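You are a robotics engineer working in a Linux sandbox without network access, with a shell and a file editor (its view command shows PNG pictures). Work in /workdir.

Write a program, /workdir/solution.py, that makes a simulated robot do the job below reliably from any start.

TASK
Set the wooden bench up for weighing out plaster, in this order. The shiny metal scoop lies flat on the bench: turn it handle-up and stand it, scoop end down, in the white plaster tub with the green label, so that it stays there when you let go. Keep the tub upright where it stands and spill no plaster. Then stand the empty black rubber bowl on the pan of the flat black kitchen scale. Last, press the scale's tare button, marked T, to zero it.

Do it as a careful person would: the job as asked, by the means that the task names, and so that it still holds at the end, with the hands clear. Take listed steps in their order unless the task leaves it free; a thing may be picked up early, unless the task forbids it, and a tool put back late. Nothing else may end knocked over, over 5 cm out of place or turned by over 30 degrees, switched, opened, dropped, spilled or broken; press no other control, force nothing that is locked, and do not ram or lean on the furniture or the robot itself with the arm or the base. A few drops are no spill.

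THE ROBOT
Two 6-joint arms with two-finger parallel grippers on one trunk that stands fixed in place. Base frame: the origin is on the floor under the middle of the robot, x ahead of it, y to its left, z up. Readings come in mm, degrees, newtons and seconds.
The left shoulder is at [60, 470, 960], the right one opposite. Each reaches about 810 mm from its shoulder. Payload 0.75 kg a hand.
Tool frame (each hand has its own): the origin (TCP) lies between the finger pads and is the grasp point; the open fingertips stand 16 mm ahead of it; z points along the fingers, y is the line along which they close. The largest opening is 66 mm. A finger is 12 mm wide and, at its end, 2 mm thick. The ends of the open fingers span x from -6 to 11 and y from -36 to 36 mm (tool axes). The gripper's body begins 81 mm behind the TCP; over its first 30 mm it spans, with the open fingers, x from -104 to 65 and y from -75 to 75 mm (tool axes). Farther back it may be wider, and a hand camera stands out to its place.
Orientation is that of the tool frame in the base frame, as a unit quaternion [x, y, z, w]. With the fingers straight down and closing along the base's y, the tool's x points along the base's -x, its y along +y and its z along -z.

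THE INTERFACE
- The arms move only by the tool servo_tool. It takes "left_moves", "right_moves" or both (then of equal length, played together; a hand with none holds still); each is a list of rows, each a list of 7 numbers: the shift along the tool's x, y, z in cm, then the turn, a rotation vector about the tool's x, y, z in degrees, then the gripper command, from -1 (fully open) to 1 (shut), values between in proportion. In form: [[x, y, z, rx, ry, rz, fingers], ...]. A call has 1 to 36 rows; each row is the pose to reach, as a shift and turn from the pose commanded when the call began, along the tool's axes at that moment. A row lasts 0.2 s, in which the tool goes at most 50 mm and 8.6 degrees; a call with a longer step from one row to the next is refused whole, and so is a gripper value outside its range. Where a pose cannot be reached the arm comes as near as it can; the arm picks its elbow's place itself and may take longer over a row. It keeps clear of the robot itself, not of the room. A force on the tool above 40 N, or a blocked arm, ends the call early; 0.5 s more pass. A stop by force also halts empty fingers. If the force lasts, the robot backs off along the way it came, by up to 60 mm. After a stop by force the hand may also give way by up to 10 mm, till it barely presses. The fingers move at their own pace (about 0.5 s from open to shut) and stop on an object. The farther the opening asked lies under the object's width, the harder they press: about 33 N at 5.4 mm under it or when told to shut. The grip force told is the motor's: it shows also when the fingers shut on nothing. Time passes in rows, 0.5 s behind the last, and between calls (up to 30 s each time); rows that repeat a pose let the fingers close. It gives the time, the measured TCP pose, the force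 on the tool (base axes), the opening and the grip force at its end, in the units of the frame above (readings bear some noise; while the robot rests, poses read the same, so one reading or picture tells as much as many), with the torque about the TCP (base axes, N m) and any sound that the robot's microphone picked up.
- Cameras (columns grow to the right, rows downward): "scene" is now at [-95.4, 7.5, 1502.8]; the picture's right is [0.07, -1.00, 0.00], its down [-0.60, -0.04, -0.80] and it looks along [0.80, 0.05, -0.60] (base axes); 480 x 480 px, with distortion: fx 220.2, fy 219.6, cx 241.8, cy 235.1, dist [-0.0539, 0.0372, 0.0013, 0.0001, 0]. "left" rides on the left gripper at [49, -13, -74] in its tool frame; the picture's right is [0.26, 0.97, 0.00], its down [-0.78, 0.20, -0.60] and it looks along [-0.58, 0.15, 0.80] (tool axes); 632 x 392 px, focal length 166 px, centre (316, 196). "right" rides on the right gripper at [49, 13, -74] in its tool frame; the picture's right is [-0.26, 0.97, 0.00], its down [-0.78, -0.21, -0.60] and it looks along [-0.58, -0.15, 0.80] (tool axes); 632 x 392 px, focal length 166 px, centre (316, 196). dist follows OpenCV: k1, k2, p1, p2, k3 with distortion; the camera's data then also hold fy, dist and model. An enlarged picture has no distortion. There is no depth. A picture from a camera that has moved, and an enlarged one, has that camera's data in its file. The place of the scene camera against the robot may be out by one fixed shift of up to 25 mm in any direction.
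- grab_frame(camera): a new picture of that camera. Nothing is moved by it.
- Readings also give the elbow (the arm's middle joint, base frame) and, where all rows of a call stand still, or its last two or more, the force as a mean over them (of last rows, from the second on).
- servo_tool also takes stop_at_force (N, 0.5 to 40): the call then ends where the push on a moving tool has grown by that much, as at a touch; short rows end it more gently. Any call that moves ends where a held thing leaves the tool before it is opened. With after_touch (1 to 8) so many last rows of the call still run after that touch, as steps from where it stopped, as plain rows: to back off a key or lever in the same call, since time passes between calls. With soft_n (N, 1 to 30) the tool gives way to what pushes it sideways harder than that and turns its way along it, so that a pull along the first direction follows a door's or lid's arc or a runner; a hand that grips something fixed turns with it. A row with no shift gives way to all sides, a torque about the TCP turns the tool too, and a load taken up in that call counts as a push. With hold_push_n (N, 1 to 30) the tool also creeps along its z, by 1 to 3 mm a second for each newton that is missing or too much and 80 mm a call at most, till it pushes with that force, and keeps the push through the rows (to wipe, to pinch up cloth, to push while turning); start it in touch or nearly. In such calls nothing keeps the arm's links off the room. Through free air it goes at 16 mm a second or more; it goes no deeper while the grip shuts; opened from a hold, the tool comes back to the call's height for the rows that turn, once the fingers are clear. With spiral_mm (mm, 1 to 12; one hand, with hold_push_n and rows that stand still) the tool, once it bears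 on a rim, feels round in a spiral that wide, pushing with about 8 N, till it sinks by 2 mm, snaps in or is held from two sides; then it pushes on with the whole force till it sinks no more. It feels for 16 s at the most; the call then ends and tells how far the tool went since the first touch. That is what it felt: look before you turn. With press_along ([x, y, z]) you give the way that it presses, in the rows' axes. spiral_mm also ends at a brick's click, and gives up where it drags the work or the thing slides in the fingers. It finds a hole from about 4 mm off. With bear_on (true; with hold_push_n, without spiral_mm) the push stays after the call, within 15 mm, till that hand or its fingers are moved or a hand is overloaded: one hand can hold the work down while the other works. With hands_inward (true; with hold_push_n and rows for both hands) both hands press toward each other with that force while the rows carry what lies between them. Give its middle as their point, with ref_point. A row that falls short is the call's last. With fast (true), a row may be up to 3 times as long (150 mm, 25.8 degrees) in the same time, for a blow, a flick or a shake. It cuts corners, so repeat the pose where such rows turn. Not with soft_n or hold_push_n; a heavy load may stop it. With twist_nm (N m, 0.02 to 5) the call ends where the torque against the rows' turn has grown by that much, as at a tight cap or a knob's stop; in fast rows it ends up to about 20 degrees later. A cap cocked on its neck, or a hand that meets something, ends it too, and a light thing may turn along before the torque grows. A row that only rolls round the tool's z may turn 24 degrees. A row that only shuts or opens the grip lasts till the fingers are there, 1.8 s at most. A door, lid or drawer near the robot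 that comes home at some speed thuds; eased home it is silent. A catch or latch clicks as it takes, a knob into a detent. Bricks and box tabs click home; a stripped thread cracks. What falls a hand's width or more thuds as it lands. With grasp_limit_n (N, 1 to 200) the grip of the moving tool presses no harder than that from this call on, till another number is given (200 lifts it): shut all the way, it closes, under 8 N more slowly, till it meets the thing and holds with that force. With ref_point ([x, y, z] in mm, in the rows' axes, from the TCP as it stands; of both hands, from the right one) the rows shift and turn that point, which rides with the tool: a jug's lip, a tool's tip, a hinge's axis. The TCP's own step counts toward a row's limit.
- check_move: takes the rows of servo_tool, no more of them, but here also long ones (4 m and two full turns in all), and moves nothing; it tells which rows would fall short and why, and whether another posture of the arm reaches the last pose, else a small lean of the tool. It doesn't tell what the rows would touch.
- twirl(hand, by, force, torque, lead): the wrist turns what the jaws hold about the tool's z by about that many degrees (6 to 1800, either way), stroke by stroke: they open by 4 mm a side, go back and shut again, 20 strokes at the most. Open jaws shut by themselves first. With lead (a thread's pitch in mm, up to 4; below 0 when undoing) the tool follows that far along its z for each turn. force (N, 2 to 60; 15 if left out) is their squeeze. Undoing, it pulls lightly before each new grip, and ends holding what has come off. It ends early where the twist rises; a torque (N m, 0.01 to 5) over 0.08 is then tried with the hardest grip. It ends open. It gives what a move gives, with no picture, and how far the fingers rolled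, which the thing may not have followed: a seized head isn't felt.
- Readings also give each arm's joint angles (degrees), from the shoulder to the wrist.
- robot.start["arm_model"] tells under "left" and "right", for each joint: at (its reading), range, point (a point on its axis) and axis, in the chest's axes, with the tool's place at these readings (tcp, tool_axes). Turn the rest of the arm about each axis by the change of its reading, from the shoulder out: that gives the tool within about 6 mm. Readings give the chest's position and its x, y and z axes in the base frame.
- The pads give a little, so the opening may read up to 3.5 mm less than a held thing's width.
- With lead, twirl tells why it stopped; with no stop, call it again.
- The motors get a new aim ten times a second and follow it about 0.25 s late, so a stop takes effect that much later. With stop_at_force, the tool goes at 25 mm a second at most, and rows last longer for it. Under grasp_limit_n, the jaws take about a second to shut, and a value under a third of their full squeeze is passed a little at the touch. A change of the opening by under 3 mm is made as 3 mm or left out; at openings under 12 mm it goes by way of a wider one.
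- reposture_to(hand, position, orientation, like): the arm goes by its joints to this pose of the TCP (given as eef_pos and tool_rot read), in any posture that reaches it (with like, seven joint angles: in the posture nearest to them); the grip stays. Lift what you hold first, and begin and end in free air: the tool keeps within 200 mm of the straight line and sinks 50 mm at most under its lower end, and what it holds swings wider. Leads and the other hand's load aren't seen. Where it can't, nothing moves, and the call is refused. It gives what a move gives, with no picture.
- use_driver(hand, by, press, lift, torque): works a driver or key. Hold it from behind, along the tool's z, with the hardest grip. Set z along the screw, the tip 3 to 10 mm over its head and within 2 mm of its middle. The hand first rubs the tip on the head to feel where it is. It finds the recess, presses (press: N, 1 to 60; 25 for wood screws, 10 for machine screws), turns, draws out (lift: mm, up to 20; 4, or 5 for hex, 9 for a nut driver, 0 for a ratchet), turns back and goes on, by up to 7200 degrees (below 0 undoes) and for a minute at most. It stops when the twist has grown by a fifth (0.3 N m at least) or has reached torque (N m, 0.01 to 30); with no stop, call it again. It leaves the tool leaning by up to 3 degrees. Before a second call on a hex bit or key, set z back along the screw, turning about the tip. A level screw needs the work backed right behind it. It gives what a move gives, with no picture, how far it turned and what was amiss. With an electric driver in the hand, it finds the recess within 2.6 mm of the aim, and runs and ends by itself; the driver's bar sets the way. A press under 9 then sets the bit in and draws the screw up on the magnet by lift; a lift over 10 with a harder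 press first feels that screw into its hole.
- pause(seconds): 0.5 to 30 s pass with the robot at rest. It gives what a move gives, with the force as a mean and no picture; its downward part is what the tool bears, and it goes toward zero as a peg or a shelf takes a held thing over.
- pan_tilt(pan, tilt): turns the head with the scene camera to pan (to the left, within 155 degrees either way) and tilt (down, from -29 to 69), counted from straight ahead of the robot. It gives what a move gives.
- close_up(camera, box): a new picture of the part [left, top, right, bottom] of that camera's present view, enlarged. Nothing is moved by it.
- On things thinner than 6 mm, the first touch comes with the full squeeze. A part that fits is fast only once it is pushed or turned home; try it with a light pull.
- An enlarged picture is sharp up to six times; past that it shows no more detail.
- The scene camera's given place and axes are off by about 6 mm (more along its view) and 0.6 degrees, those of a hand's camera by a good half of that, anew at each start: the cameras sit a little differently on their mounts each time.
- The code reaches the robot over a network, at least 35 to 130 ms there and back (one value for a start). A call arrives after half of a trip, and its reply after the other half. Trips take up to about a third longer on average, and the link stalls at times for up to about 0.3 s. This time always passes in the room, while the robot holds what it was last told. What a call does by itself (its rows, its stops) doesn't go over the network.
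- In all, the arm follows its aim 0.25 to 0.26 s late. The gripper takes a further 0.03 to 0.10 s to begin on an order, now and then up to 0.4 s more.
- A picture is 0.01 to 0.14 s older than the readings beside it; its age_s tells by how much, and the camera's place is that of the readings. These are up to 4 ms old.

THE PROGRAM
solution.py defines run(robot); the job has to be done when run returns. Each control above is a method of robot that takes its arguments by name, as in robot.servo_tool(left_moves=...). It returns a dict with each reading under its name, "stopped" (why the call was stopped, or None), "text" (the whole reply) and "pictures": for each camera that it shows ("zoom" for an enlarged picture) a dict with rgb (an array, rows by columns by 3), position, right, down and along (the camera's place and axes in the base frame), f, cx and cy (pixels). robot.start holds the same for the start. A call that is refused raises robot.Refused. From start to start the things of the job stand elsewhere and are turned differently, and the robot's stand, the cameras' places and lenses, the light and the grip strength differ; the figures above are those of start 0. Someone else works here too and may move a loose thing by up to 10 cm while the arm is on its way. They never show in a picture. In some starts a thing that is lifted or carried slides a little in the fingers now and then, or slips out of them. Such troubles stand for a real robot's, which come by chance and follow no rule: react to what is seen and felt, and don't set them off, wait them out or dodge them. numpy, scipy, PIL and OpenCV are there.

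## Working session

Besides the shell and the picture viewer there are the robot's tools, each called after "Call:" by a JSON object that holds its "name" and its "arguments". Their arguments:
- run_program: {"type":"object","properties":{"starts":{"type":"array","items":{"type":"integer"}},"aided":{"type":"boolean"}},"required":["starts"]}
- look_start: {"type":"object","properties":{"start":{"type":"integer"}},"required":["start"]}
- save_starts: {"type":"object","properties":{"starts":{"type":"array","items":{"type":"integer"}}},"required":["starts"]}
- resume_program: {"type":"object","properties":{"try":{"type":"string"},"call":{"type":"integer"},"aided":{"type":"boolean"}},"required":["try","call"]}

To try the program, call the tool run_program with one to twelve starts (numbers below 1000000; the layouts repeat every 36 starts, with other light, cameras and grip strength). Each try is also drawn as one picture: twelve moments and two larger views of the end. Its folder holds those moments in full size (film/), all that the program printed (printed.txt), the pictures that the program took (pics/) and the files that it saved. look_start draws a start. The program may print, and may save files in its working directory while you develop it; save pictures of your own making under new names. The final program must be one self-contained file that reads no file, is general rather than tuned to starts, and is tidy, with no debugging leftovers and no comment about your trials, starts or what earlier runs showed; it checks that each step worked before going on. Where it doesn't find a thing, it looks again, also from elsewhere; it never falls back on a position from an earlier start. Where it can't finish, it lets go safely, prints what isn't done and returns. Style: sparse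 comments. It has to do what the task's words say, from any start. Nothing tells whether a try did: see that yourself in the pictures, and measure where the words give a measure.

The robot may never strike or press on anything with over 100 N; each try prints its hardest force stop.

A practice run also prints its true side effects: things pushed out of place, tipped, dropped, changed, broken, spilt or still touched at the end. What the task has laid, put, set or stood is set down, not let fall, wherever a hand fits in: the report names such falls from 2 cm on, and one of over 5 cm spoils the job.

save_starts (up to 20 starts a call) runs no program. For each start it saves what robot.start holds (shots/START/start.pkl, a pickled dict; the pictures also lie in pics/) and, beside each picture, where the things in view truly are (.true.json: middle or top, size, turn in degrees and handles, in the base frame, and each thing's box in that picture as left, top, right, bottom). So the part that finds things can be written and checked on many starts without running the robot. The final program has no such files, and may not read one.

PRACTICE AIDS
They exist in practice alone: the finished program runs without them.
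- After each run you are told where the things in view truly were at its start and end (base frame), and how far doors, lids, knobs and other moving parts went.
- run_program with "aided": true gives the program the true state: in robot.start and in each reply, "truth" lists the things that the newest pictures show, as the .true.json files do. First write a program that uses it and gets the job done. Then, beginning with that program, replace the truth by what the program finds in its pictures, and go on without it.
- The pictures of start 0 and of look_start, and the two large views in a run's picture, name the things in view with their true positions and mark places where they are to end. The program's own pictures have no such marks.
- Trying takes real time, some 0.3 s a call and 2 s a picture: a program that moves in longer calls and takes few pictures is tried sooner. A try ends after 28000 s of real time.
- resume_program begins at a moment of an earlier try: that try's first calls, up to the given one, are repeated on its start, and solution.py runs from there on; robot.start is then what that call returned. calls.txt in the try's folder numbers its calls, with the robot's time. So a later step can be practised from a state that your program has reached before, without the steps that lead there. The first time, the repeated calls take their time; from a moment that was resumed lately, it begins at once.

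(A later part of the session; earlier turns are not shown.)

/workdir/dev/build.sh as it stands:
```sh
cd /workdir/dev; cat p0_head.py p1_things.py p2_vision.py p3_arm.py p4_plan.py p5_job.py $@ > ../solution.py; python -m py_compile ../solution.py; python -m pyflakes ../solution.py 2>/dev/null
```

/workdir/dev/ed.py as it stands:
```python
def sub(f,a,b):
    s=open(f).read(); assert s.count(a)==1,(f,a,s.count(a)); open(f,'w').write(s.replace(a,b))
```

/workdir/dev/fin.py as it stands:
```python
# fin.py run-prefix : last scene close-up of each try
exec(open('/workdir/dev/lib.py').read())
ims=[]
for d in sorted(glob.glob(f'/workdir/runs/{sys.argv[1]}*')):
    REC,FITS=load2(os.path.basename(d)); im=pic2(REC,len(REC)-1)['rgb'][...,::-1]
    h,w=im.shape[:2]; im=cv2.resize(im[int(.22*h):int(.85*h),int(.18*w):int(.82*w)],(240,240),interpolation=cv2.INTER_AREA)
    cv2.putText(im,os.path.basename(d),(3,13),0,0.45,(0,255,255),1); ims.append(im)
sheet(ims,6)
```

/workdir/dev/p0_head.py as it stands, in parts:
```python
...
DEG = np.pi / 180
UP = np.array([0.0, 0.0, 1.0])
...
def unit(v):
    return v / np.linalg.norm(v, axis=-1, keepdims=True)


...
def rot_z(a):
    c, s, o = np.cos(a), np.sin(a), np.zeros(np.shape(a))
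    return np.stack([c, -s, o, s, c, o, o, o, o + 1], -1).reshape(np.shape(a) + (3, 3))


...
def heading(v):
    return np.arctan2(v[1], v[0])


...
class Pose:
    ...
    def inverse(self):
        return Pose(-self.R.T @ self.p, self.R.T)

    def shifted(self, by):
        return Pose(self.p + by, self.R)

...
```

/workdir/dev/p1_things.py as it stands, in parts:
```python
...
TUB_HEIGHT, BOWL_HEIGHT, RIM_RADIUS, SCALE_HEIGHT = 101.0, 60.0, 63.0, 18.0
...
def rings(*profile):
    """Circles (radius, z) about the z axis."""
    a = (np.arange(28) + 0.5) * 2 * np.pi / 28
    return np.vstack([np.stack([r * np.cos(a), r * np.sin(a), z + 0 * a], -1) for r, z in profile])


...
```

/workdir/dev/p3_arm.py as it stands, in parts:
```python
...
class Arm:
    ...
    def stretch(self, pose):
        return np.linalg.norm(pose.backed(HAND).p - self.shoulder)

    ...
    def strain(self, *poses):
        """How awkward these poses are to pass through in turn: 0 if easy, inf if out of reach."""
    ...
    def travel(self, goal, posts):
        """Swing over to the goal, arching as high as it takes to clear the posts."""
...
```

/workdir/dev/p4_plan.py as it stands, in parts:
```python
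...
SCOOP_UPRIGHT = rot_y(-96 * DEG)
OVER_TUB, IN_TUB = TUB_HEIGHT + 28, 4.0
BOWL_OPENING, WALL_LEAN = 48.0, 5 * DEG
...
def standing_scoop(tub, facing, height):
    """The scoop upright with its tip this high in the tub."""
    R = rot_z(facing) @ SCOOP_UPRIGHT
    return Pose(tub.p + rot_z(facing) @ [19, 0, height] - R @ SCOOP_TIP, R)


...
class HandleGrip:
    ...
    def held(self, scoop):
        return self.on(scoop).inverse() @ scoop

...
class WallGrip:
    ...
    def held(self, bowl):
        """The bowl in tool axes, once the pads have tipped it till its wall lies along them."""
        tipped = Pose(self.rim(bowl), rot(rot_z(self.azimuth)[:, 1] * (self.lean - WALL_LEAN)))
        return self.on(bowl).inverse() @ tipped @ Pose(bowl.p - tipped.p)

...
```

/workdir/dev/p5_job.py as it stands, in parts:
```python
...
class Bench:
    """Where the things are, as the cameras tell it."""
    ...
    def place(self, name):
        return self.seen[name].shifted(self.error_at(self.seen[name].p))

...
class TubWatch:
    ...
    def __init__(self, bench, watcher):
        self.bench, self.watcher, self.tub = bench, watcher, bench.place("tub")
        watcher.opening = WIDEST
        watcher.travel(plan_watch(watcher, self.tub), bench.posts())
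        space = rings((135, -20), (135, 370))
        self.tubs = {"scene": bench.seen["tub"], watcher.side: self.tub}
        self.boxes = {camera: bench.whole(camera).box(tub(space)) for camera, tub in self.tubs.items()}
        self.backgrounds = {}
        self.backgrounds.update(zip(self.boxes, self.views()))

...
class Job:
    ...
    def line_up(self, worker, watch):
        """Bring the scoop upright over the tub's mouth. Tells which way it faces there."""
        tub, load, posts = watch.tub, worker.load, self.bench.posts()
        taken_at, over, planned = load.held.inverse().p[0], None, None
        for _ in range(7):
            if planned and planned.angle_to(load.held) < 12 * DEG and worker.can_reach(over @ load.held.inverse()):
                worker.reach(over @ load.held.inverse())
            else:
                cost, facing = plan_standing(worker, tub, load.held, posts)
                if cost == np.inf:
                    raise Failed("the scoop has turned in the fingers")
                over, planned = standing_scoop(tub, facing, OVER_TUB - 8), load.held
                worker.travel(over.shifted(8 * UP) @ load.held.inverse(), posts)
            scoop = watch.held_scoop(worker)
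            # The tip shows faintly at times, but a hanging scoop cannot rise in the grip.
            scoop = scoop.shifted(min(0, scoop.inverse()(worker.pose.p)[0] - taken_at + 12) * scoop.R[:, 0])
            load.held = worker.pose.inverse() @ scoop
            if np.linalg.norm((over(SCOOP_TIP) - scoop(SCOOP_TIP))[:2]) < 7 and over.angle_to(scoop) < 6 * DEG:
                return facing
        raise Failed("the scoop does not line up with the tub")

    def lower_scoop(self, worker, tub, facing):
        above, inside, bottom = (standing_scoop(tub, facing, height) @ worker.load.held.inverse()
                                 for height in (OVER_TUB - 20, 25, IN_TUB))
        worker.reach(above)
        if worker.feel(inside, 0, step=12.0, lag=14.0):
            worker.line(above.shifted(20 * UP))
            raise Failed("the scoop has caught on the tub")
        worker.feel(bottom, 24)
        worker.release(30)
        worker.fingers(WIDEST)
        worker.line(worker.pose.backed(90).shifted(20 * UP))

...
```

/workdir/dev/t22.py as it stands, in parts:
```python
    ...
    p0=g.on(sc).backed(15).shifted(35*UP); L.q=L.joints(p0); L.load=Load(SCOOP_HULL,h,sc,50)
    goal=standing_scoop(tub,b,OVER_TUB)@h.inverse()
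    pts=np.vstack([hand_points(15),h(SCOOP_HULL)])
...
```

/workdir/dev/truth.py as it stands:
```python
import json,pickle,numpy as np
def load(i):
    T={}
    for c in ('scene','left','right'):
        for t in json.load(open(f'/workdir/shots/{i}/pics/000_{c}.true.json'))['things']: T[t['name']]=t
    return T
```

```bash
cd /workdir/dev; export OMP_NUM_THREADS=1 OPENBLAS_NUM_THREADS=1; python fin.py 032; for r in ../runs/032_*; do echo $r $(grep -E "fit .*SCOOP_ALOFT" $r/log.txt | awk '{printf "%s:%s ", substr($3,1,1), $5}'); done; for r in 032_start101 032_start105; do echo $r; awk '/take_scoop/{f=1} f' ../runs/$r/log.txt | grep -vE "fit .*(TUB|search)|views<|search_sc" | sed -e 's/ q \[.*\]//' -e 's/\.0\([],]\)/\1/g' -e 's/  */ /g' -e 's/ tub (.*//' | cut -c1-160 | sed -n 9,32p; done
```

```text
../runs/032_start101 h:0.58 h:0.77 h:0.77 s:0.79
../runs/032_start102 h:0.62 h:0.58 s:0.57
../runs/032_start103 h:0.8 h:0.77 s:0.65
../runs/032_start105 h:0.64 h:0.71 h:0.7 s:0.66
../runs/032_start106 h:0.69 s:0.76
../runs/032_start107 h:0.7 h:0.79 h:0.78 s:0.63
../runs/032_start93 h:0.63 h:0.65 s:0.66
../runs/032_start94 h:0.65 h:0.65 s:0.69
../runs/032_start95 s:0.21 s:0.13 s:0.28 s:0.23 h:0.76 h:0.75 s:0.79
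../runs/032_start97 h:0.76 s:0.77
032_start101
25 42.5 reach<take:scoop<take_scoop left [580. 402.4 901.6] w 48.0 F [4.8, 0.9, 5.9] 
26 44.0 fingers<take:scoop<take_scoop left [579.4 402. 900.2] w 14.1 F [-0.1, 0.8, 4.9] 
27 45.8 take:scoop<take_scoop<stand_scoop left [578.3 409. 945.8] w 13.8 F [-0.3, -0.5, -9.7] 
29 None pic 13 take_scoop<stand_scoop scoop ([571, 367, 947], 77, 1, [[584, 431, 951]])
 fit 33 take_scoop<stand_scoop SCOOP 0.67 [580.8 429.8 949.1] d [-3. 0.3 -0.1] [-2.3 0.2 1.1]
30 55.1 travel<line_up<stand_scoop left [ 560.7 153. 1230.4] w 15.0 F [2.1, 0.7, 5.9] 
31 58.1 travel<line_up<stand_scoop left [ 587.6 111.2 1153.5] w 15.0 F [-1.4, 1.8, 3.9] 
 fit 36 held_scoop<line_up<stand_scoop SCOOP_ALOFT 0.58 [ 592.4 131.3 1165.4] d [ 5. 14.7 -7.8] [ 19.4 -39.4 -0. ]
35 68.2 travel<put_down<let_go left [ 602.1 360.7 1051.3] w 15.0 F [-18.8, -4.1, -4.2] 
36 71.0 travel<put_down<let_go left [596.4 402.4 941.4] w 15.0 F [-21.4, -5.7, 0.1] 
37 72.0 reach<put_down<let_go left [596.6 402.5 926.6] w 15.0 F [3.4, 1.8, 6] 
38 73.3 feel<put_down<let_go left [597.1 402.9 926.7] w 15.0 F [11.5, 4, 14] 
39 74.5 feel<put_down<let_go left [597.6 402.9 926.6] w 15.0 F [9.2, 3.5, 16.4] 
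40 76.8 fingers<put_down<let_go left [597.9 402.6 927.2] w 48.0 F [-4.4, -1.7, -0.3] 
41 78.8 withdraw<put_down<let_go left [595.9 434.8 992. ] w 48.0 F [0, -1.4, -8.7] 
42 85.5 travel<park<steps_done left [ 249.7 639.8 1148.5] w 48.0 F [10.9, 7.6, 9] 
43 93.2 travel<park<steps_done right [ 248.1 -640.6 1150.9] w 65.9 F [0.9, 1.1, 5.4] 
44 94.1 travel<park<steps_done right [ 248. -640.7 1150.5] w 65.9 F [0.4, 0, 3.9] 
45 None pic 16 survey<steps_done scoop ([600, 349, 901], 87, 0, [[602, 415, 905]])
50 108.9 travel<__init__<stand_scoop right [ 528.7 -129.6 1115. ] w 65.9 F [-12.4, -5.8, -2.4] 
51 110.1 travel<__init__<stand_scoop right [ 530.2 -127.9 1110.9] w 65.9 F [-14, -6.9, -3.2] 
52 None pic 21 __init__<stand_scoop scoop ([600, 349, 901], 87, 0, [[602, 415, 905]])
53 None pic 22 __init__<stand_scoop scoop ([600, 349, 901], 87, 0, [[602, 415, 905]])
57 118.9 travel<take:scoop<take_scoop left [587.6 355.3 988.8] w 65.9 F [-26.5, 2.3, -6.7] 
032_start105
 fit 32 close_look:scoop<take:scoop<take_scoop SCOOP 0.69 [629.8 325.5 908.7] d [-1.6 -1.7 3.7] [ 1.4 0.5 -0.3]
26 42.4 reach<take:scoop<take_scoop left [643.7 310.2 907. ] w 48.0 F [-16.9, 5.2, 1.1] 
27 43.8 fingers<take:scoop<take_scoop left [644.9 308.7 907.1] w 16.8 F [-23.6, 5.9, 0.2] 
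28 45.6 take:scoop<take_scoop<stand_scoop left [633.9 317.5 953.5] w 16.8 F [1.8, -1.1, -9.1] 
30 None pic 13 take_scoop<stand_scoop scoop ([663, 293, 944], 132, 10, [[620, 341, 955]])
 fit 33 take_scoop<stand_scoop SCOOP 0.64 [621.2 332.5 956.4] d [ 1.5 -0.5 -0.8] [ 1.3 -5.2 1.6]
31 54.6 travel<line_up<stand_scoop left [ 610.9 146.4 1193.7] w 16.1 F [-19.1, 9.1, -9.8] 
32 59.0 travel<line_up<stand_scoop left [ 619. 86.9 1160.9] w 16.1 F [-6.1, 4, 0.7] 
 fit 36 held_scoop<line_up<stand_scoop SCOOP_ALOFT 0.64 [ 612.2 101.7 1173.4] d [-4.4 14. -6.7] [ 19.9 -27.5 5.5]
36 68.8 travel<put_down<let_go left [ 651.5 263.7 1070.6] w 15.8 F [0.3, 1.1, 3.3] 
37 72.2 travel<put_down<let_go left [647.5 314.1 938.2] w 15.6 F [-3.4, 1.3, 3.2] 
38 73.2 reach<put_down<let_go left [648.7 314.6 923.4] w 15.6 F [-0.6, 0.5, 4] 
39 74.4 feel<put_down<let_go left [648.8 314.9 917. ] w 15.6 F [1.7, 0.1, 3.5] 
40 75.6 feel<put_down<let_go left [648.8 315. 913. ] w 15.6 F [-0.1, 0.3, 7.2] 
41 76.8 feel<put_down<let_go left [649.9 315. 913.9] w 15.6 F [-1.9, 1.4, 11.1] 
42 78.0 feel<put_down<let_go left [650.9 314.9 914.4] w 15.6 F [-5.2, -0.2, 16.8] 
43 79.4 fingers<put_down<let_go left [650.6 314.6 914.5] w 47.8 F [-3.4, -1.4, 16.7] 
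44 81.6 withdraw<put_down<let_go left [588.7 347.9 956.4] w 47.8 F [15.1, -3, -5.4] 
45 89.2 travel<park<steps_done left [ 320.8 602.4 1140.7] w 47.8 F [2.6, -0.5, -8.1] 
46 92.0 travel<park<steps_done left [ 248.6 639.4 1153.2] w 47.8 F [-4.3, -5.7, -8.6] 
47 99.6 travel<park<steps_done right [ 249.1 -640.1 1149.5] w 66.0 F [7.7, -5.8, 4.8] 
48 100.3 travel<park<steps_done right [ 249. -640.1 1149.4] w 66.0 F [6.7, -6, 3.6] 
49 None pic 16 survey<steps_done scoop ([699, 293, 901], 133, 0, [[654, 340, 905]])
54 114.8 travel<__init__<stand_scoop right [ 564.8 -166.1 1111.3] w 66.0 F [-15.6, -5.1, -2] 
```

View /workdir/m.png

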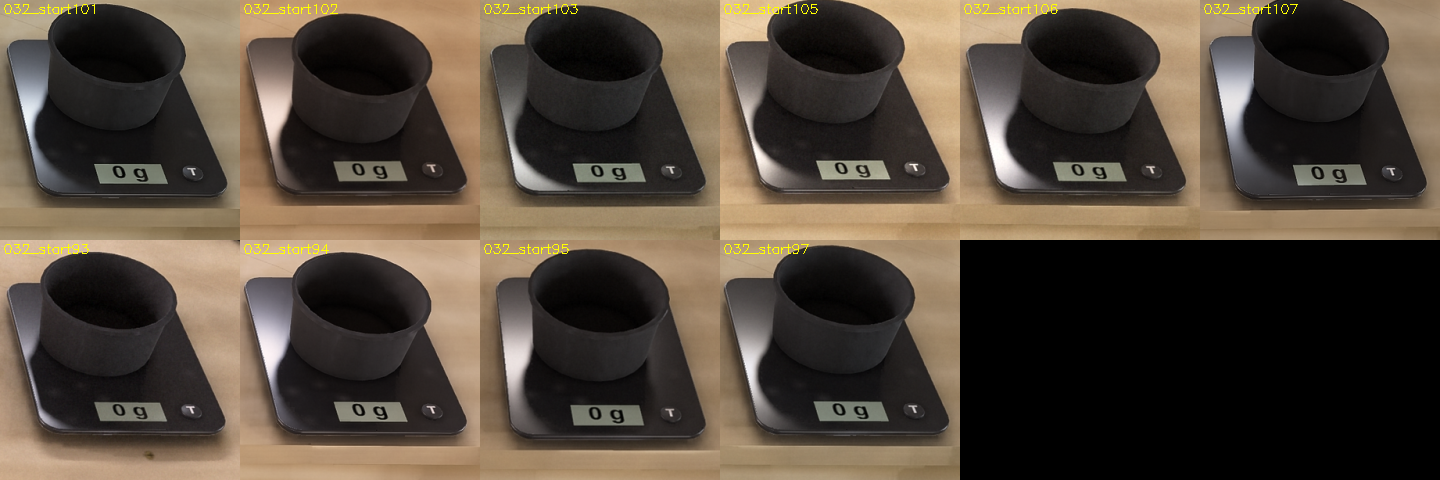

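```bash
cd /workdir/dev; cat > x5.py <<'E'
_ss = Bench.search_scene
SKIP = {'scoop': 1, 'bowl': 1, 'tub': 1, 'scale': 1}
def search_scene(self, view, name):
    if SKIP[name]:
        SKIP[name] -= 1; self.seen.pop(name, None); return
    _ss(self, view, name)
Bench.search_scene = search_scene
_sf = Bench.search_from
def search_from(self, arm, names):
    _sf(self, arm, names)
    print('search_from', arm.side, {n: (self.place(n).p, round(heading(self.seen[n].R[:, 0]) / DEG)) if n in self.seen else None for n in names})
Bench.search_from = search_from
_pb = plan_bowl
ONCE = [2]
def plan_bowl(*a):
    if ONCE[0]:
        ONCE[0] -= 1; return (np.inf, None)
    return _pb(*a)
E
sh build.sh spy.py x5.py
```

```text
(no output)
```

Call:
{"name": "run_program", "arguments": {"starts": [108,110,116], "aided": true}}

```text
start 108: the program ran to its end; ended at 387 s after 207 calls; force stops 0; side effects: none; picture: runs/033_start108/film.png
truly, at the start (base frame, mm): flour scoop middle [579.0, 360.0, 901.0], turned -84.0 degrees; plaster tub middle [688.0, 108.0, 930.0], turned 95.0 degrees; rubber bowl middle [569.0, -101.0, 910.0], turned 83.0 degrees; kitchen scale pan top [578.0, -280.0, 898.0], turned -90.0 degrees; kitchen scale tare button middle [474.0, -335.0, 899.0], slid to -0.0 (shut 0.0, open 2.0); kitchen scale middle [560.0, -280.0, 889.0], turned -90.0 degrees
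truly, at the end (base frame, mm): flour scoop middle [673.0, 102.0, 982.0], turned 139.0 degrees; plaster tub middle [696.0, 85.0, 930.0], turned 93.0 degrees; rubber bowl middle [594.0, -277.0, 928.0], turned 92.0 degrees; kitchen scale tare button middle [474.0, -335.0, 899.0], slid to -0.0 (shut 0.0, open 2.0)
truly, parts that move: kitchen scale tare button slides from 0 (shut) to 2 (open) mm: -0 at the start, -0 to 1.9 on the way, -0 at the end; laser measure key slides from 0 (shut) to 4 (open) mm: -0 at the start, -0 to -0 on the way, -0 at the end; cordless driver chuck turns from 0 (shut) to 360 (open) degrees: -0 at the start, -0 to -0 on the way, -0 at the end; cordless driver trigger slides from 0 (shut) to 8 (open) mm: -0 at the start, -0 to -0 on the way, -0 at the end; cordless driver direction switch turns from 0 (shut) to 90 (open) degrees: 0 at the start, 0 to 0 on the way, 0 at the end; fourth hinge screw slides from 0 (shut) to 10 (open) mm: 0 at the start, 0 to 0 on the way, 0 at the end; third hinge screw slides from 0 (shut) to 10 (open) mm: 0 at the start, 0 to 0 on the way, 0 at the end; second hinge screw slides from 0 (shut) to 10 (open) mm: 0 at the start, 0 to 0 on the way, 0 at the end
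search_from left {'scale': None, 'tub': (array([682.3, 112.4, 880. ]), 0), 'bowl': (array([ 573.6, -101.8,  880. ]), 0), 'scoop': (array([585. , 299.2, 905. ]), -78)}
search_from right {'scale': (array([ 555.5, -287.5,  880. ]), 2)}
Trouble: the scoop has turned in the fingers.
Trouble: there is no place to put the bowl down for the other hand.
Done.
calls 207 pics 64 clock 367.4 cpu 45

start 110: the program ran to its end; ended at 323 s after 170 calls; force stops 0; side effects: none; picture: runs/033_start110/film.png
truly, at the start (base frame, mm): flour scoop middle [676.0, 365.0, 901.0], turned 113.0 degrees; plaster tub middle [692.0, 133.0, 930.0], turned 177.0 degrees; rubber bowl middle [615.0, -67.0, 910.0], turned 94.0 degrees; kitchen scale pan top [628.0, -230.0, 898.0], turned -90.0 degrees
truly, at the end (base frame, mm): flour scoop middle [662.0, 138.0, 989.0], turned 147.0 degrees; plaster tub middle [692.0, 133.0, 930.0], turned 177.0 degrees; rubber bowl middle [637.0, -249.0, 928.0], turned 87.0 degrees; kitchen scale pan top [628.0, -230.0, 898.0], turned -90.0 degrees; kitchen scale tare button middle [524.0, -285.0, 899.0], slid to -0.0 (shut 0.0, open 2.0)
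truly, parts that move: kitchen scale tare button slides from 0 (shut) to 2 (open) mm: -0 at the start, -0 to 2 on the way, -0 at the end; laser measure key slides from 0 (shut) to 4 (open) mm: -0 at the start, -0 to -0 on the way, -0 at the end; cordless driver chuck turns from 0 (shut) to 360 (open) degrees: -0 at the start, -0 to -0 on the way, -0 at the end; cordless driver trigger slides from 0 (shut) to 8 (open) mm: -0 at the start, -0 to -0 on the way, -0 at the end; cordless driver direction switch turns from 0 (shut) to 90 (open) degrees: 0 at the start, 0 to 0 on the way, 0 at the end; third hinge screw slides from 0 (shut) to 10 (open) mm: 0 at the start, 0 to 0 on the way, 0 at the end
search_from left {'scale': None, 'tub': (array([668.1, 141. , 880. ]), 0), 'bowl': (array([598.7, -62.7, 880. ]), 0), 'scoop': None}
search_from right {'scale': (array([ 635.2, -253.6,  880. ]), -1), 'scoop': None}
Trouble: the scoop cannot be found.
Trouble: the scoop has moved.
Trouble: there is no place to put the bowl down for the other hand.
Done.
calls 170 pics 58 clock 301.9 cpu 46

start 116: the program ran to its end; ended at 333 s after 176 calls; force stops 0; side effects: none; picture: runs/033_start116/film.png
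truly, at the start (base frame, mm): flour scoop middle [608.0, 368.0, 901.0], turned -130.0 degrees; plaster tub middle [553.0, 126.0, 930.0], turned 101.0 degrees; rubber bowl middle [597.0, -54.0, 910.0], turned -65.0 degrees; kitchen scale pan top [635.0, -230.0, 898.0], turned -90.0 degrees
truly, at the end (base frame, mm): flour scoop middle [535.0, 149.0, 983.0], turned 123.0 degrees; plaster tub middle [553.0, 126.0, 930.0], turned 101.0 degrees; rubber bowl middle [644.0, -235.0, 928.0], turned -114.0 degrees; kitchen scale pan top [635.0, -230.0, 898.0], turned -90.0 degrees; kitchen scale tare button middle [531.0, -285.0, 899.0], slid to -0.0 (shut 0.0, open 2.0)
truly, parts that move: kitchen scale tare button slides from 0 (shut) to 2 (open) mm: -0 at the start, -0 to 1 on the way, -0 at the end; laser measure key slides from 0 (shut) to 4 (open) mm: -0 at the start, -0 to -0 on the way, -0 at the end; cordless driver chuck turns from 0 (shut) to 360 (open) degrees: -0 at the start, -0 to -0 on the way, -0 at the end; cordless driver trigger slides from 0 (shut) to 8 (open) mm: -0 at the start, -0 to -0 on the way, -0 at the end; cordless driver direction switch turns from 0 (shut) to 90 (open) degrees: 0 at the start, 0 to 0 on the way, 0 at the end
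search_from left {'scale': None, 'tub': (array([549.9, 120.1, 880. ]), 0), 'bowl': (array([590.5, -62.8, 880. ]), 0), 'scoop': (array([574.3, 312.1, 905. ]), -132)}
search_from right {'scale': (array([ 622.3, -221.8,  880. ]), -2)}
Trouble: the bowl has moved.
Done.
calls 176 pics 54 clock 315.0 cpu 38
```

```bash
cd /workdir/dev; r=033_start108; awk '/take_scoop/{f=1} f' ../runs/$r/log.txt | grep -vE "fit .*(search)|search_sc" | sed -e 's/\.0\([],]\)/\1/g' -e 's/  */ /g' -e 's/ bowl (.*//' -e 's/<stand_scoop//' | cut -c1-200 | sed -n 6,34p
```

```text
28 None pic 10 close_look:scoop<take:scoop<take_scoop scoop ([579, 360, 901], -84, 0, [[587, 295, 905]]) tub ([688, 108, 930], 95, 0, None)
 fit 30 close_look:scoop<take:scoop<take_scoop SCOOP 0.67 [586. 298.9 912.7] d [ 1.3 -3.3 7.7] [2.4 1.2 0.2]
 fit 31 close_look:scoop<take:scoop<take_scoop SCOOP 0.66 [586. 299.1 912.8] d [ 1.3 -3.2 7.8] [2.4 1.2 0.3]
29 66.7 reach<take:scoop<take_scoop left [584.4 318.8 912.1] w 46.0 F [2.6, -1.6, 5.5] q [22.6, 41.1, 0, 57.4, -18.4, 80.9, -55.8] 
30 68.1 fingers<take:scoop<take_scoop left [584.6 319.1 911. ] w 16.0 F [-10.2, 2.1, 3.8] q [22.6, 41.3, 0, 57.4, -18.4, 80.9, -55.8] 
31 69.9 take:scoop<take_scoop left [581.6 314.6 955.8] w 16.0 F [-0.2, 0.9, -9.8] q [23, 40.2, 0, 50.7, -17.7, 88.6, -58.1] 
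33 None pic 11 take_scoop scoop ([576, 355, 946], -84, 0, [[584, 290, 950]]) tub ([688, 108, 930], 95, 0, None)
 fit 32 take_scoop SCOOP 0.64 [583.4 294.2 957. ] d [-1. -0.1 -0.7] [ 1.2 1. -0.5]
34 78.2 travel<line_up left [ 670.7 135.2 1151.2] w 17.6 F [-8.2, 3.3, -0.9] q [20.9, 33.9, 0, 54.9, 70, 30.2, -70.2] 
36 None pic 12 views<held_scoop<line_up scoop ([696, 105, 1100], 133, 109, [[676, 132, 1156]]) tub ([697, 84, 930], 93, 0, None)
 fit 33 views<held_scoop<line_up TUB 0.79 [713.7 76.7 880. ] d [ 9.3 -24.6 0. ] [0. 0. 0.]
37 None pic 13 views<held_scoop<line_up scoop ([696, 105, 1100], 133, 109, [[676, 132, 1156]]) tub ([697, 84, 930], 93, 0, None)
 fit 34 views<held_scoop<line_up TUB 0.77 [688.8 80.4 870.3] d [ 10.3 -24.2 0.9] [-0.1 0.1 0. ]
 fit 35 held_scoop<line_up SCOOP_ALOFT 0.58 [ 657.4 160.2 1161. ] d [-11.3 23.3 -9.8] [ -3.3 -14.4 -5.7]
 fit 36 held_scoop<line_up SCOOP_ALOFT 0.59 [ 652.6 158.1 1157.2] d [-11.7 16.1 -11.5] [-4.6 3.8 -5.3]
38 88.2 travel<put_down<let_go left [582.6 313.7 915.3] w 17.2 F [1.5, 0.2, 3.3] q [27.9, 40.7, 0, 61.6, -32.9, 79.3, -57.7] 
39 89.0 travel<put_down<let_go left [581.6 314.5 913.9] w 17.2 F [3.5, -1.1, 5.2] q [27.9, 40.8, 0, 61.9, -33, 79.3, -57.7] 
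40 90.2 reach<put_down<let_go left [583.3 312.1 904.9] w 17.2 F [5.2, -4.6, 11.3] q [28.1, 41.4, 0, 62.6, -33.4, 77.8, -56.6] 
41 91.2 reach<put_down<let_go left [583.3 312.2 904.7] w 17.2 F [14.5, -10.6, 15.9] q [28.3, 41.3, 0, 63.1, -33.9, 77.4, -56] 
42 92.2 reach<put_down<let_go left [583.3 312.3 904.7] w 17.2 F [5.7, -7.3, 14.2] q [28.3, 41.2, 0, 63.1, -34, 77.4, -56] 
43 93.2 feel<put_down<let_go left [583.2 312.3 904.8] w 17.2 F [4.1, -3.6, 9.2] q [28.3, 41.2, 0, 63.1, -34, 77.4, -56] 
44 94.3 feel<put_down<let_go left [583.4 312.3 904.6] w 17.2 F [10.9, -10.7, 19.6] q [28.2, 41.2, 0, 63.3, -34, 77.2, -56] 
45 96.6 fingers<put_down<let_go left [583.6 312.2 904.9] w 46.0 F [-3.4, 1.6, -0.3] q [28.3, 41.2, 0, 63.2, -34.1, 77.2, -55.9] 
46 98.8 withdraw<put_down<let_go left [562. 274.4 978.1] w 46.0 F [-1.6, 1.9, -9.1] q [32.9, 38.7, 0, 53.4, -32.8, 89.9, -58.8] 
47 106.4 travel<park<steps_done left [ 249.7 638.3 1149.2] w 46.0 F [0.3, -0.2, 5.1] q [-41.7, -17.6, 0, 91.1, 0.1, 106.5, -41.9] 
48 107.2 travel<park<steps_done left [ 249.7 638.3 1148.9] w 46.0 F [1.4, -0.2, 4.6] q [-41.7, -17.6, 0, 91.1, 0.1, 106.6, -41.9] 
49 114.8 travel<park<steps_done right [ 264.1 -635.2 1155.1] w 65.9 F [9.7, -7.8, 7.1] q [-39.9, -17.4, 0, 89.8, 1.3, 104.9, -42.3] 
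50 116.4 travel<park<steps_done right [ 247.7 -639.6 1149.4] w 65.9 F [3.3, -0.6, 6.6] q [-42, -17.8, 0, 91.3, -0.2, 106.5, -41.8] 
51 None pic 14 survey<steps_done scoop ([578, 380, 901], -97, 0, [[572, 315, 905]]) tub ([697, 84, 930], 93, 0, None)
```

```bash
cd /workdir/dev; export OMP_NUM_THREADS=1 OPENBLAS_NUM_THREADS=1; python - <<'E'
from ed import sub
sub('p5_job.py','''                over, planned = standing_scoop(tub, facing, OVER_TUB - 8), load.held
                worker.travel(over.shifted(8 * UP) @ load.held.inverse(), posts)
''','''                over, planned = standing_scoop(tub, facing, OVER_TUB), load.held
                aloof = rot_z(heading(worker.shoulder - tub.p)) @ [20, 0, 35]
                worker.travel(over.shifted(aloof) @ load.held.inverse(), posts)
''')
sub('p4_plan.py','OVER_TUB, IN_TUB = TUB_HEIGHT + 28, 4.0','OVER_TUB, IN_TUB = TUB_HEIGHT + 22, 4.0')
sub('p5_job.py','for height in (OVER_TUB - 20, 25, IN_TUB))','for height in (TUB_HEIGHT + 8, 25, IN_TUB))')
sub('p5_job.py','space = rings((135, -20), (135, 370))','space = rings((135, -20), (135, 380))')
sub('t22.py',"goal=standing_scoop(tub,b,OVER_TUB)@h.inverse()","ov=standing_scoop(tub,b,OVER_TUB); goal=ov.shifted(rot_z(heading(L.shoulder-tub.p))@[20,0,35])@h.inverse(); print(i,'strain',round(L.strain(ov@h.inverse()),1),round(L.strain(goal),1),int(L.stretch(ov@h.inverse())),int(L.stretch(goal)),end=' ')")
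E
(python t22.py 0 > /tmp/b0.txt &  python t22.py 1 > /tmp/b1.txt; wait); sort -n /tmp/b0.txt /tmp/b1.txt
```

```text
0 strain 0.7 0.2 571 567 0 x [581, 593, 608, 630, 663] z [84, 169, 281, 359, 326] land 587 tubgap 56
1 strain 0.0 0.0 542 541 1 x [503, 507, 521, 554, 589] z [81, 151, 263, 348, 326] land 411 tubgap 56
2 strain 1.3 1.0 577 575 2 x [659, 660, 648, 645, 664] z [80, 181, 305, 366, 326] land 632 tubgap 56
3 strain 0.0 0.0 507 508 3 x [560, 557, 532, 510, 509] z [76, 135, 234, 319, 326] land 503 tubgap 54
4 strain 0.0 0.0 531 530 4 x [525, 532, 534, 564, 614] z [80, 190, 326, 388, 326] land 443 tubgap 56
5 strain 0.0 0.0 545 544 5 x [581, 580, 562, 553, 571] z [80, 156, 273, 349, 326] land 518 tubgap 56
6 strain 0.0 0.0 546 544 6 x [510, 512, 527, 568, 613] z [83, 155, 261, 348, 326] land 528 tubgap 51
7 strain 0.0 0.0 487 494 7 x [563, 560, 535, 509, 508] z [74, 138, 236, 317, 326] land 478 tubgap 47
8 strain 0.0 0.0 488 489 8 x [588, 569, 531, 512, 530] z [83, 164, 268, 345, 326] land 466 tubgap 56
9 strain 0.0 0.0 484 486 9 x [657, 620, 537, 495, 513] z [84, 227, 363, 396, 326] land 490 tubgap 56
10 strain 0.0 0.0 413 418 10 x [579, 574, 520, 479, 476] z [84, 179, 303, 370, 326] land 459 tubgap 50
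11 strain 1.5 0.8 577 574 11 x [600, 610, 616, 627, 647] z [82, 192, 314, 369, 326] land 625 tubgap 56
12 strain 0.0 0.0 561 559 12 x [567, 554, 562, 588, 617] z [73, 129, 223, 310, 326] land 576 tubgap 44
13 strain 0.9 0.4 573 570 13 x [508, 547, 605, 644, 664] z [77, 129, 233, 324, 326] land 465 tubgap 50
14 strain 0.0 0.0 479 481 14 x [547, 552, 520, 493, 494] z [83, 175, 294, 365, 326] land 451 tubgap 56
15 strain 0.2 0.1 568 567 15 x [565, 581, 612, 643, 663] z [74, 131, 236, 323, 326] land 583 tubgap 51
16 strain 0.0 0.0 562 560 16 x [646, 638, 617, 599, 602] z [78, 145, 246, 325, 326] land 513 tubgap 55
17 strain 0.0 0.0 480 481 17 x [609, 591, 548, 530, 549] z [84, 164, 278, 352, 326] land 488 tubgap 56
18 strain 0.0 0.0 555 553 18 x [554, 557, 560, 573, 601] z [80, 154, 271, 349, 326] land 530 tubgap 56
19 strain 0.0 0.0 486 488 19 x [572, 571, 552, 552, 585] z [79, 201, 337, 388, 326] land 553 tubgap 56
20 strain 1.0 0.7 575 573 20 x [547, 570, 611, 654, 682] z [77, 138, 240, 323, 326] land 548 tubgap 56
21 strain 0.0 0.0 547 546 21 x [534, 539, 539, 558, 598] z [82, 196, 334, 392, 326] land 544 tubgap 56
22 strain 0.0 0.0 484 486 22 x [628, 599, 539, 499, 506] z [82, 182, 291, 353, 326] land 441 tubgap 56
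23 strain 0.0 0.0 502 508 23 x [621, 598, 539, 496, 508] z [83, 204, 324, 375, 326] land 427 tubgap 56
24 strain 0.0 0.0 561 559 24 x [566, 557, 537, 536, 559] z [83, 168, 284, 358, 326] land 451 tubgap 56
25 strain 0.0 0.0 558 557 25 x [551, 569, 583, 591, 602] z [76, 135, 235, 321, 326] land 505 tubgap 55
26 strain 0.0 0.0 529 529 26 x [647, 645, 621, 603, 614] z [81, 191, 317, 364, 326] land 593 tubgap 56
27 strain 0.0 0.0 489 489 27 x [538, 520, 497, 497, 523] z [83, 164, 265, 342, 326] land 449 tubgap 50
28 strain 1.6 1.2 579 577 28 x [563, 584, 611, 633, 657] z [77, 175, 295, 362, 326] land 584 tubgap 56
29 strain 0.0 0.0 526 526 29 x [577, 572, 546, 541, 571] z [83, 209, 346, 393, 326] land 544 tubgap 56
30 strain 0.0 0.0 492 494 30 x [535, 522, 493, 483, 506] z [83, 159, 262, 344, 326] land 460 tubgap 45
31 strain 3.2 1.9 581 578 31 x [579, 608, 646, 673, 702] z [79, 163, 277, 357, 326] land 571 tubgap 56
32 strain 0.0 0.0 475 478 32 x [570, 547, 494, 483, 528] z [82, 240, 380, 417, 326] land 487 tubgap 56
33 strain 0.2 0.1 568 566 33 x [646, 634, 598, 585, 603] z [80, 176, 298, 364, 326] land 590 tubgap 56
34 strain 0.0 0.0 527 527 34 x [544, 542, 534, 537, 564] z [80, 156, 261, 345, 326] land 513 tubgap 51
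35 strain 0.0 0.0 484 486 35 x [607, 571, 501, 489, 532] z [82, 250, 391, 419, 326] land 494 tubgap 56
```

```bash
cd /workdir/dev; export OMP_NUM_THREADS=1 OPENBLAS_NUM_THREADS=1; python - <<'E'
from ed import sub
sub('p5_job.py','''                aloof = rot_z(heading(worker.shoulder - tub.p)) @ [20, 0, 35]
                worker.travel(over.shifted(aloof) @ load.held.inverse(), posts)
''','''                high = (over @ load.held.inverse()).shifted(35 * UP)
                nearer = high.shifted(20 * unit((worker.shoulder - tub.p) * [1, 1, 0]))
                worker.travel(min(high, nearer, key=worker.strain), posts)
''')
E
sh build.sh spy.py; sed -n '/def line_up/,/def stand_scoop/p' p5_job.py
```

```text
    def line_up(self, worker, watch):
        """Bring the scoop upright over the tub's mouth. Tells which way it faces there."""
        tub, load, posts = watch.tub, worker.load, self.bench.posts()
        taken_at, over, planned = load.held.inverse().p[0], None, None
        for _ in range(7):
            if planned and planned.angle_to(load.held) < 12 * DEG and worker.can_reach(over @ load.held.inverse()):
                worker.reach(over @ load.held.inverse())
            else:
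                cost, facing = plan_standing(worker, tub, load.held, posts)
                if cost == np.inf:
                    raise Failed("the scoop has turned in the fingers")
                over, planned = standing_scoop(tub, facing, OVER_TUB), load.held
                high = (over @ load.held.inverse()).shifted(35 * UP)
                nearer = high.shifted(20 * unit((worker.shoulder - tub.p) * [1, 1, 0]))
                worker.travel(min(high, nearer, key=worker.strain), posts)
            scoop = watch.held_scoop(worker)
            # The tip shows faintly at times, but a hanging scoop cannot rise in the grip.
            scoop = scoop.shifted(min(0, scoop.inverse()(worker.pose.p)[0] - taken_at + 12) * scoop.R[:, 0])
            load.held = worker.pose.inverse() @ scoop
            if np.linalg.norm((over(SCOOP_TIP) - scoop(SCOOP_TIP))[:2]) < 7 and over.angle_to(scoop) < 6 * DEG:
                return facing
        raise Failed("the scoop does not line up with the tub")

    def lower_scoop(self, worker, tub, facing):
        above, inside, bottom = (standing_scoop(tub, facing, height) @ worker.load.held.inverse()
                                 for height in (TUB_HEIGHT + 8, 25, IN_TUB))
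        worker.reach(above)
        if worker.feel(inside, 0, step=12.0, lag=14.0):
            worker.line(above.shifted(20 * UP))
            raise Failed("the scoop has caught on the tub")
        worker.feel(bottom, 24)
        worker.release(30)
        worker.fingers(WIDEST)
        worker.line(worker.pose.backed(90).shifted(20 * UP))

    def stand_scoop(self):
```

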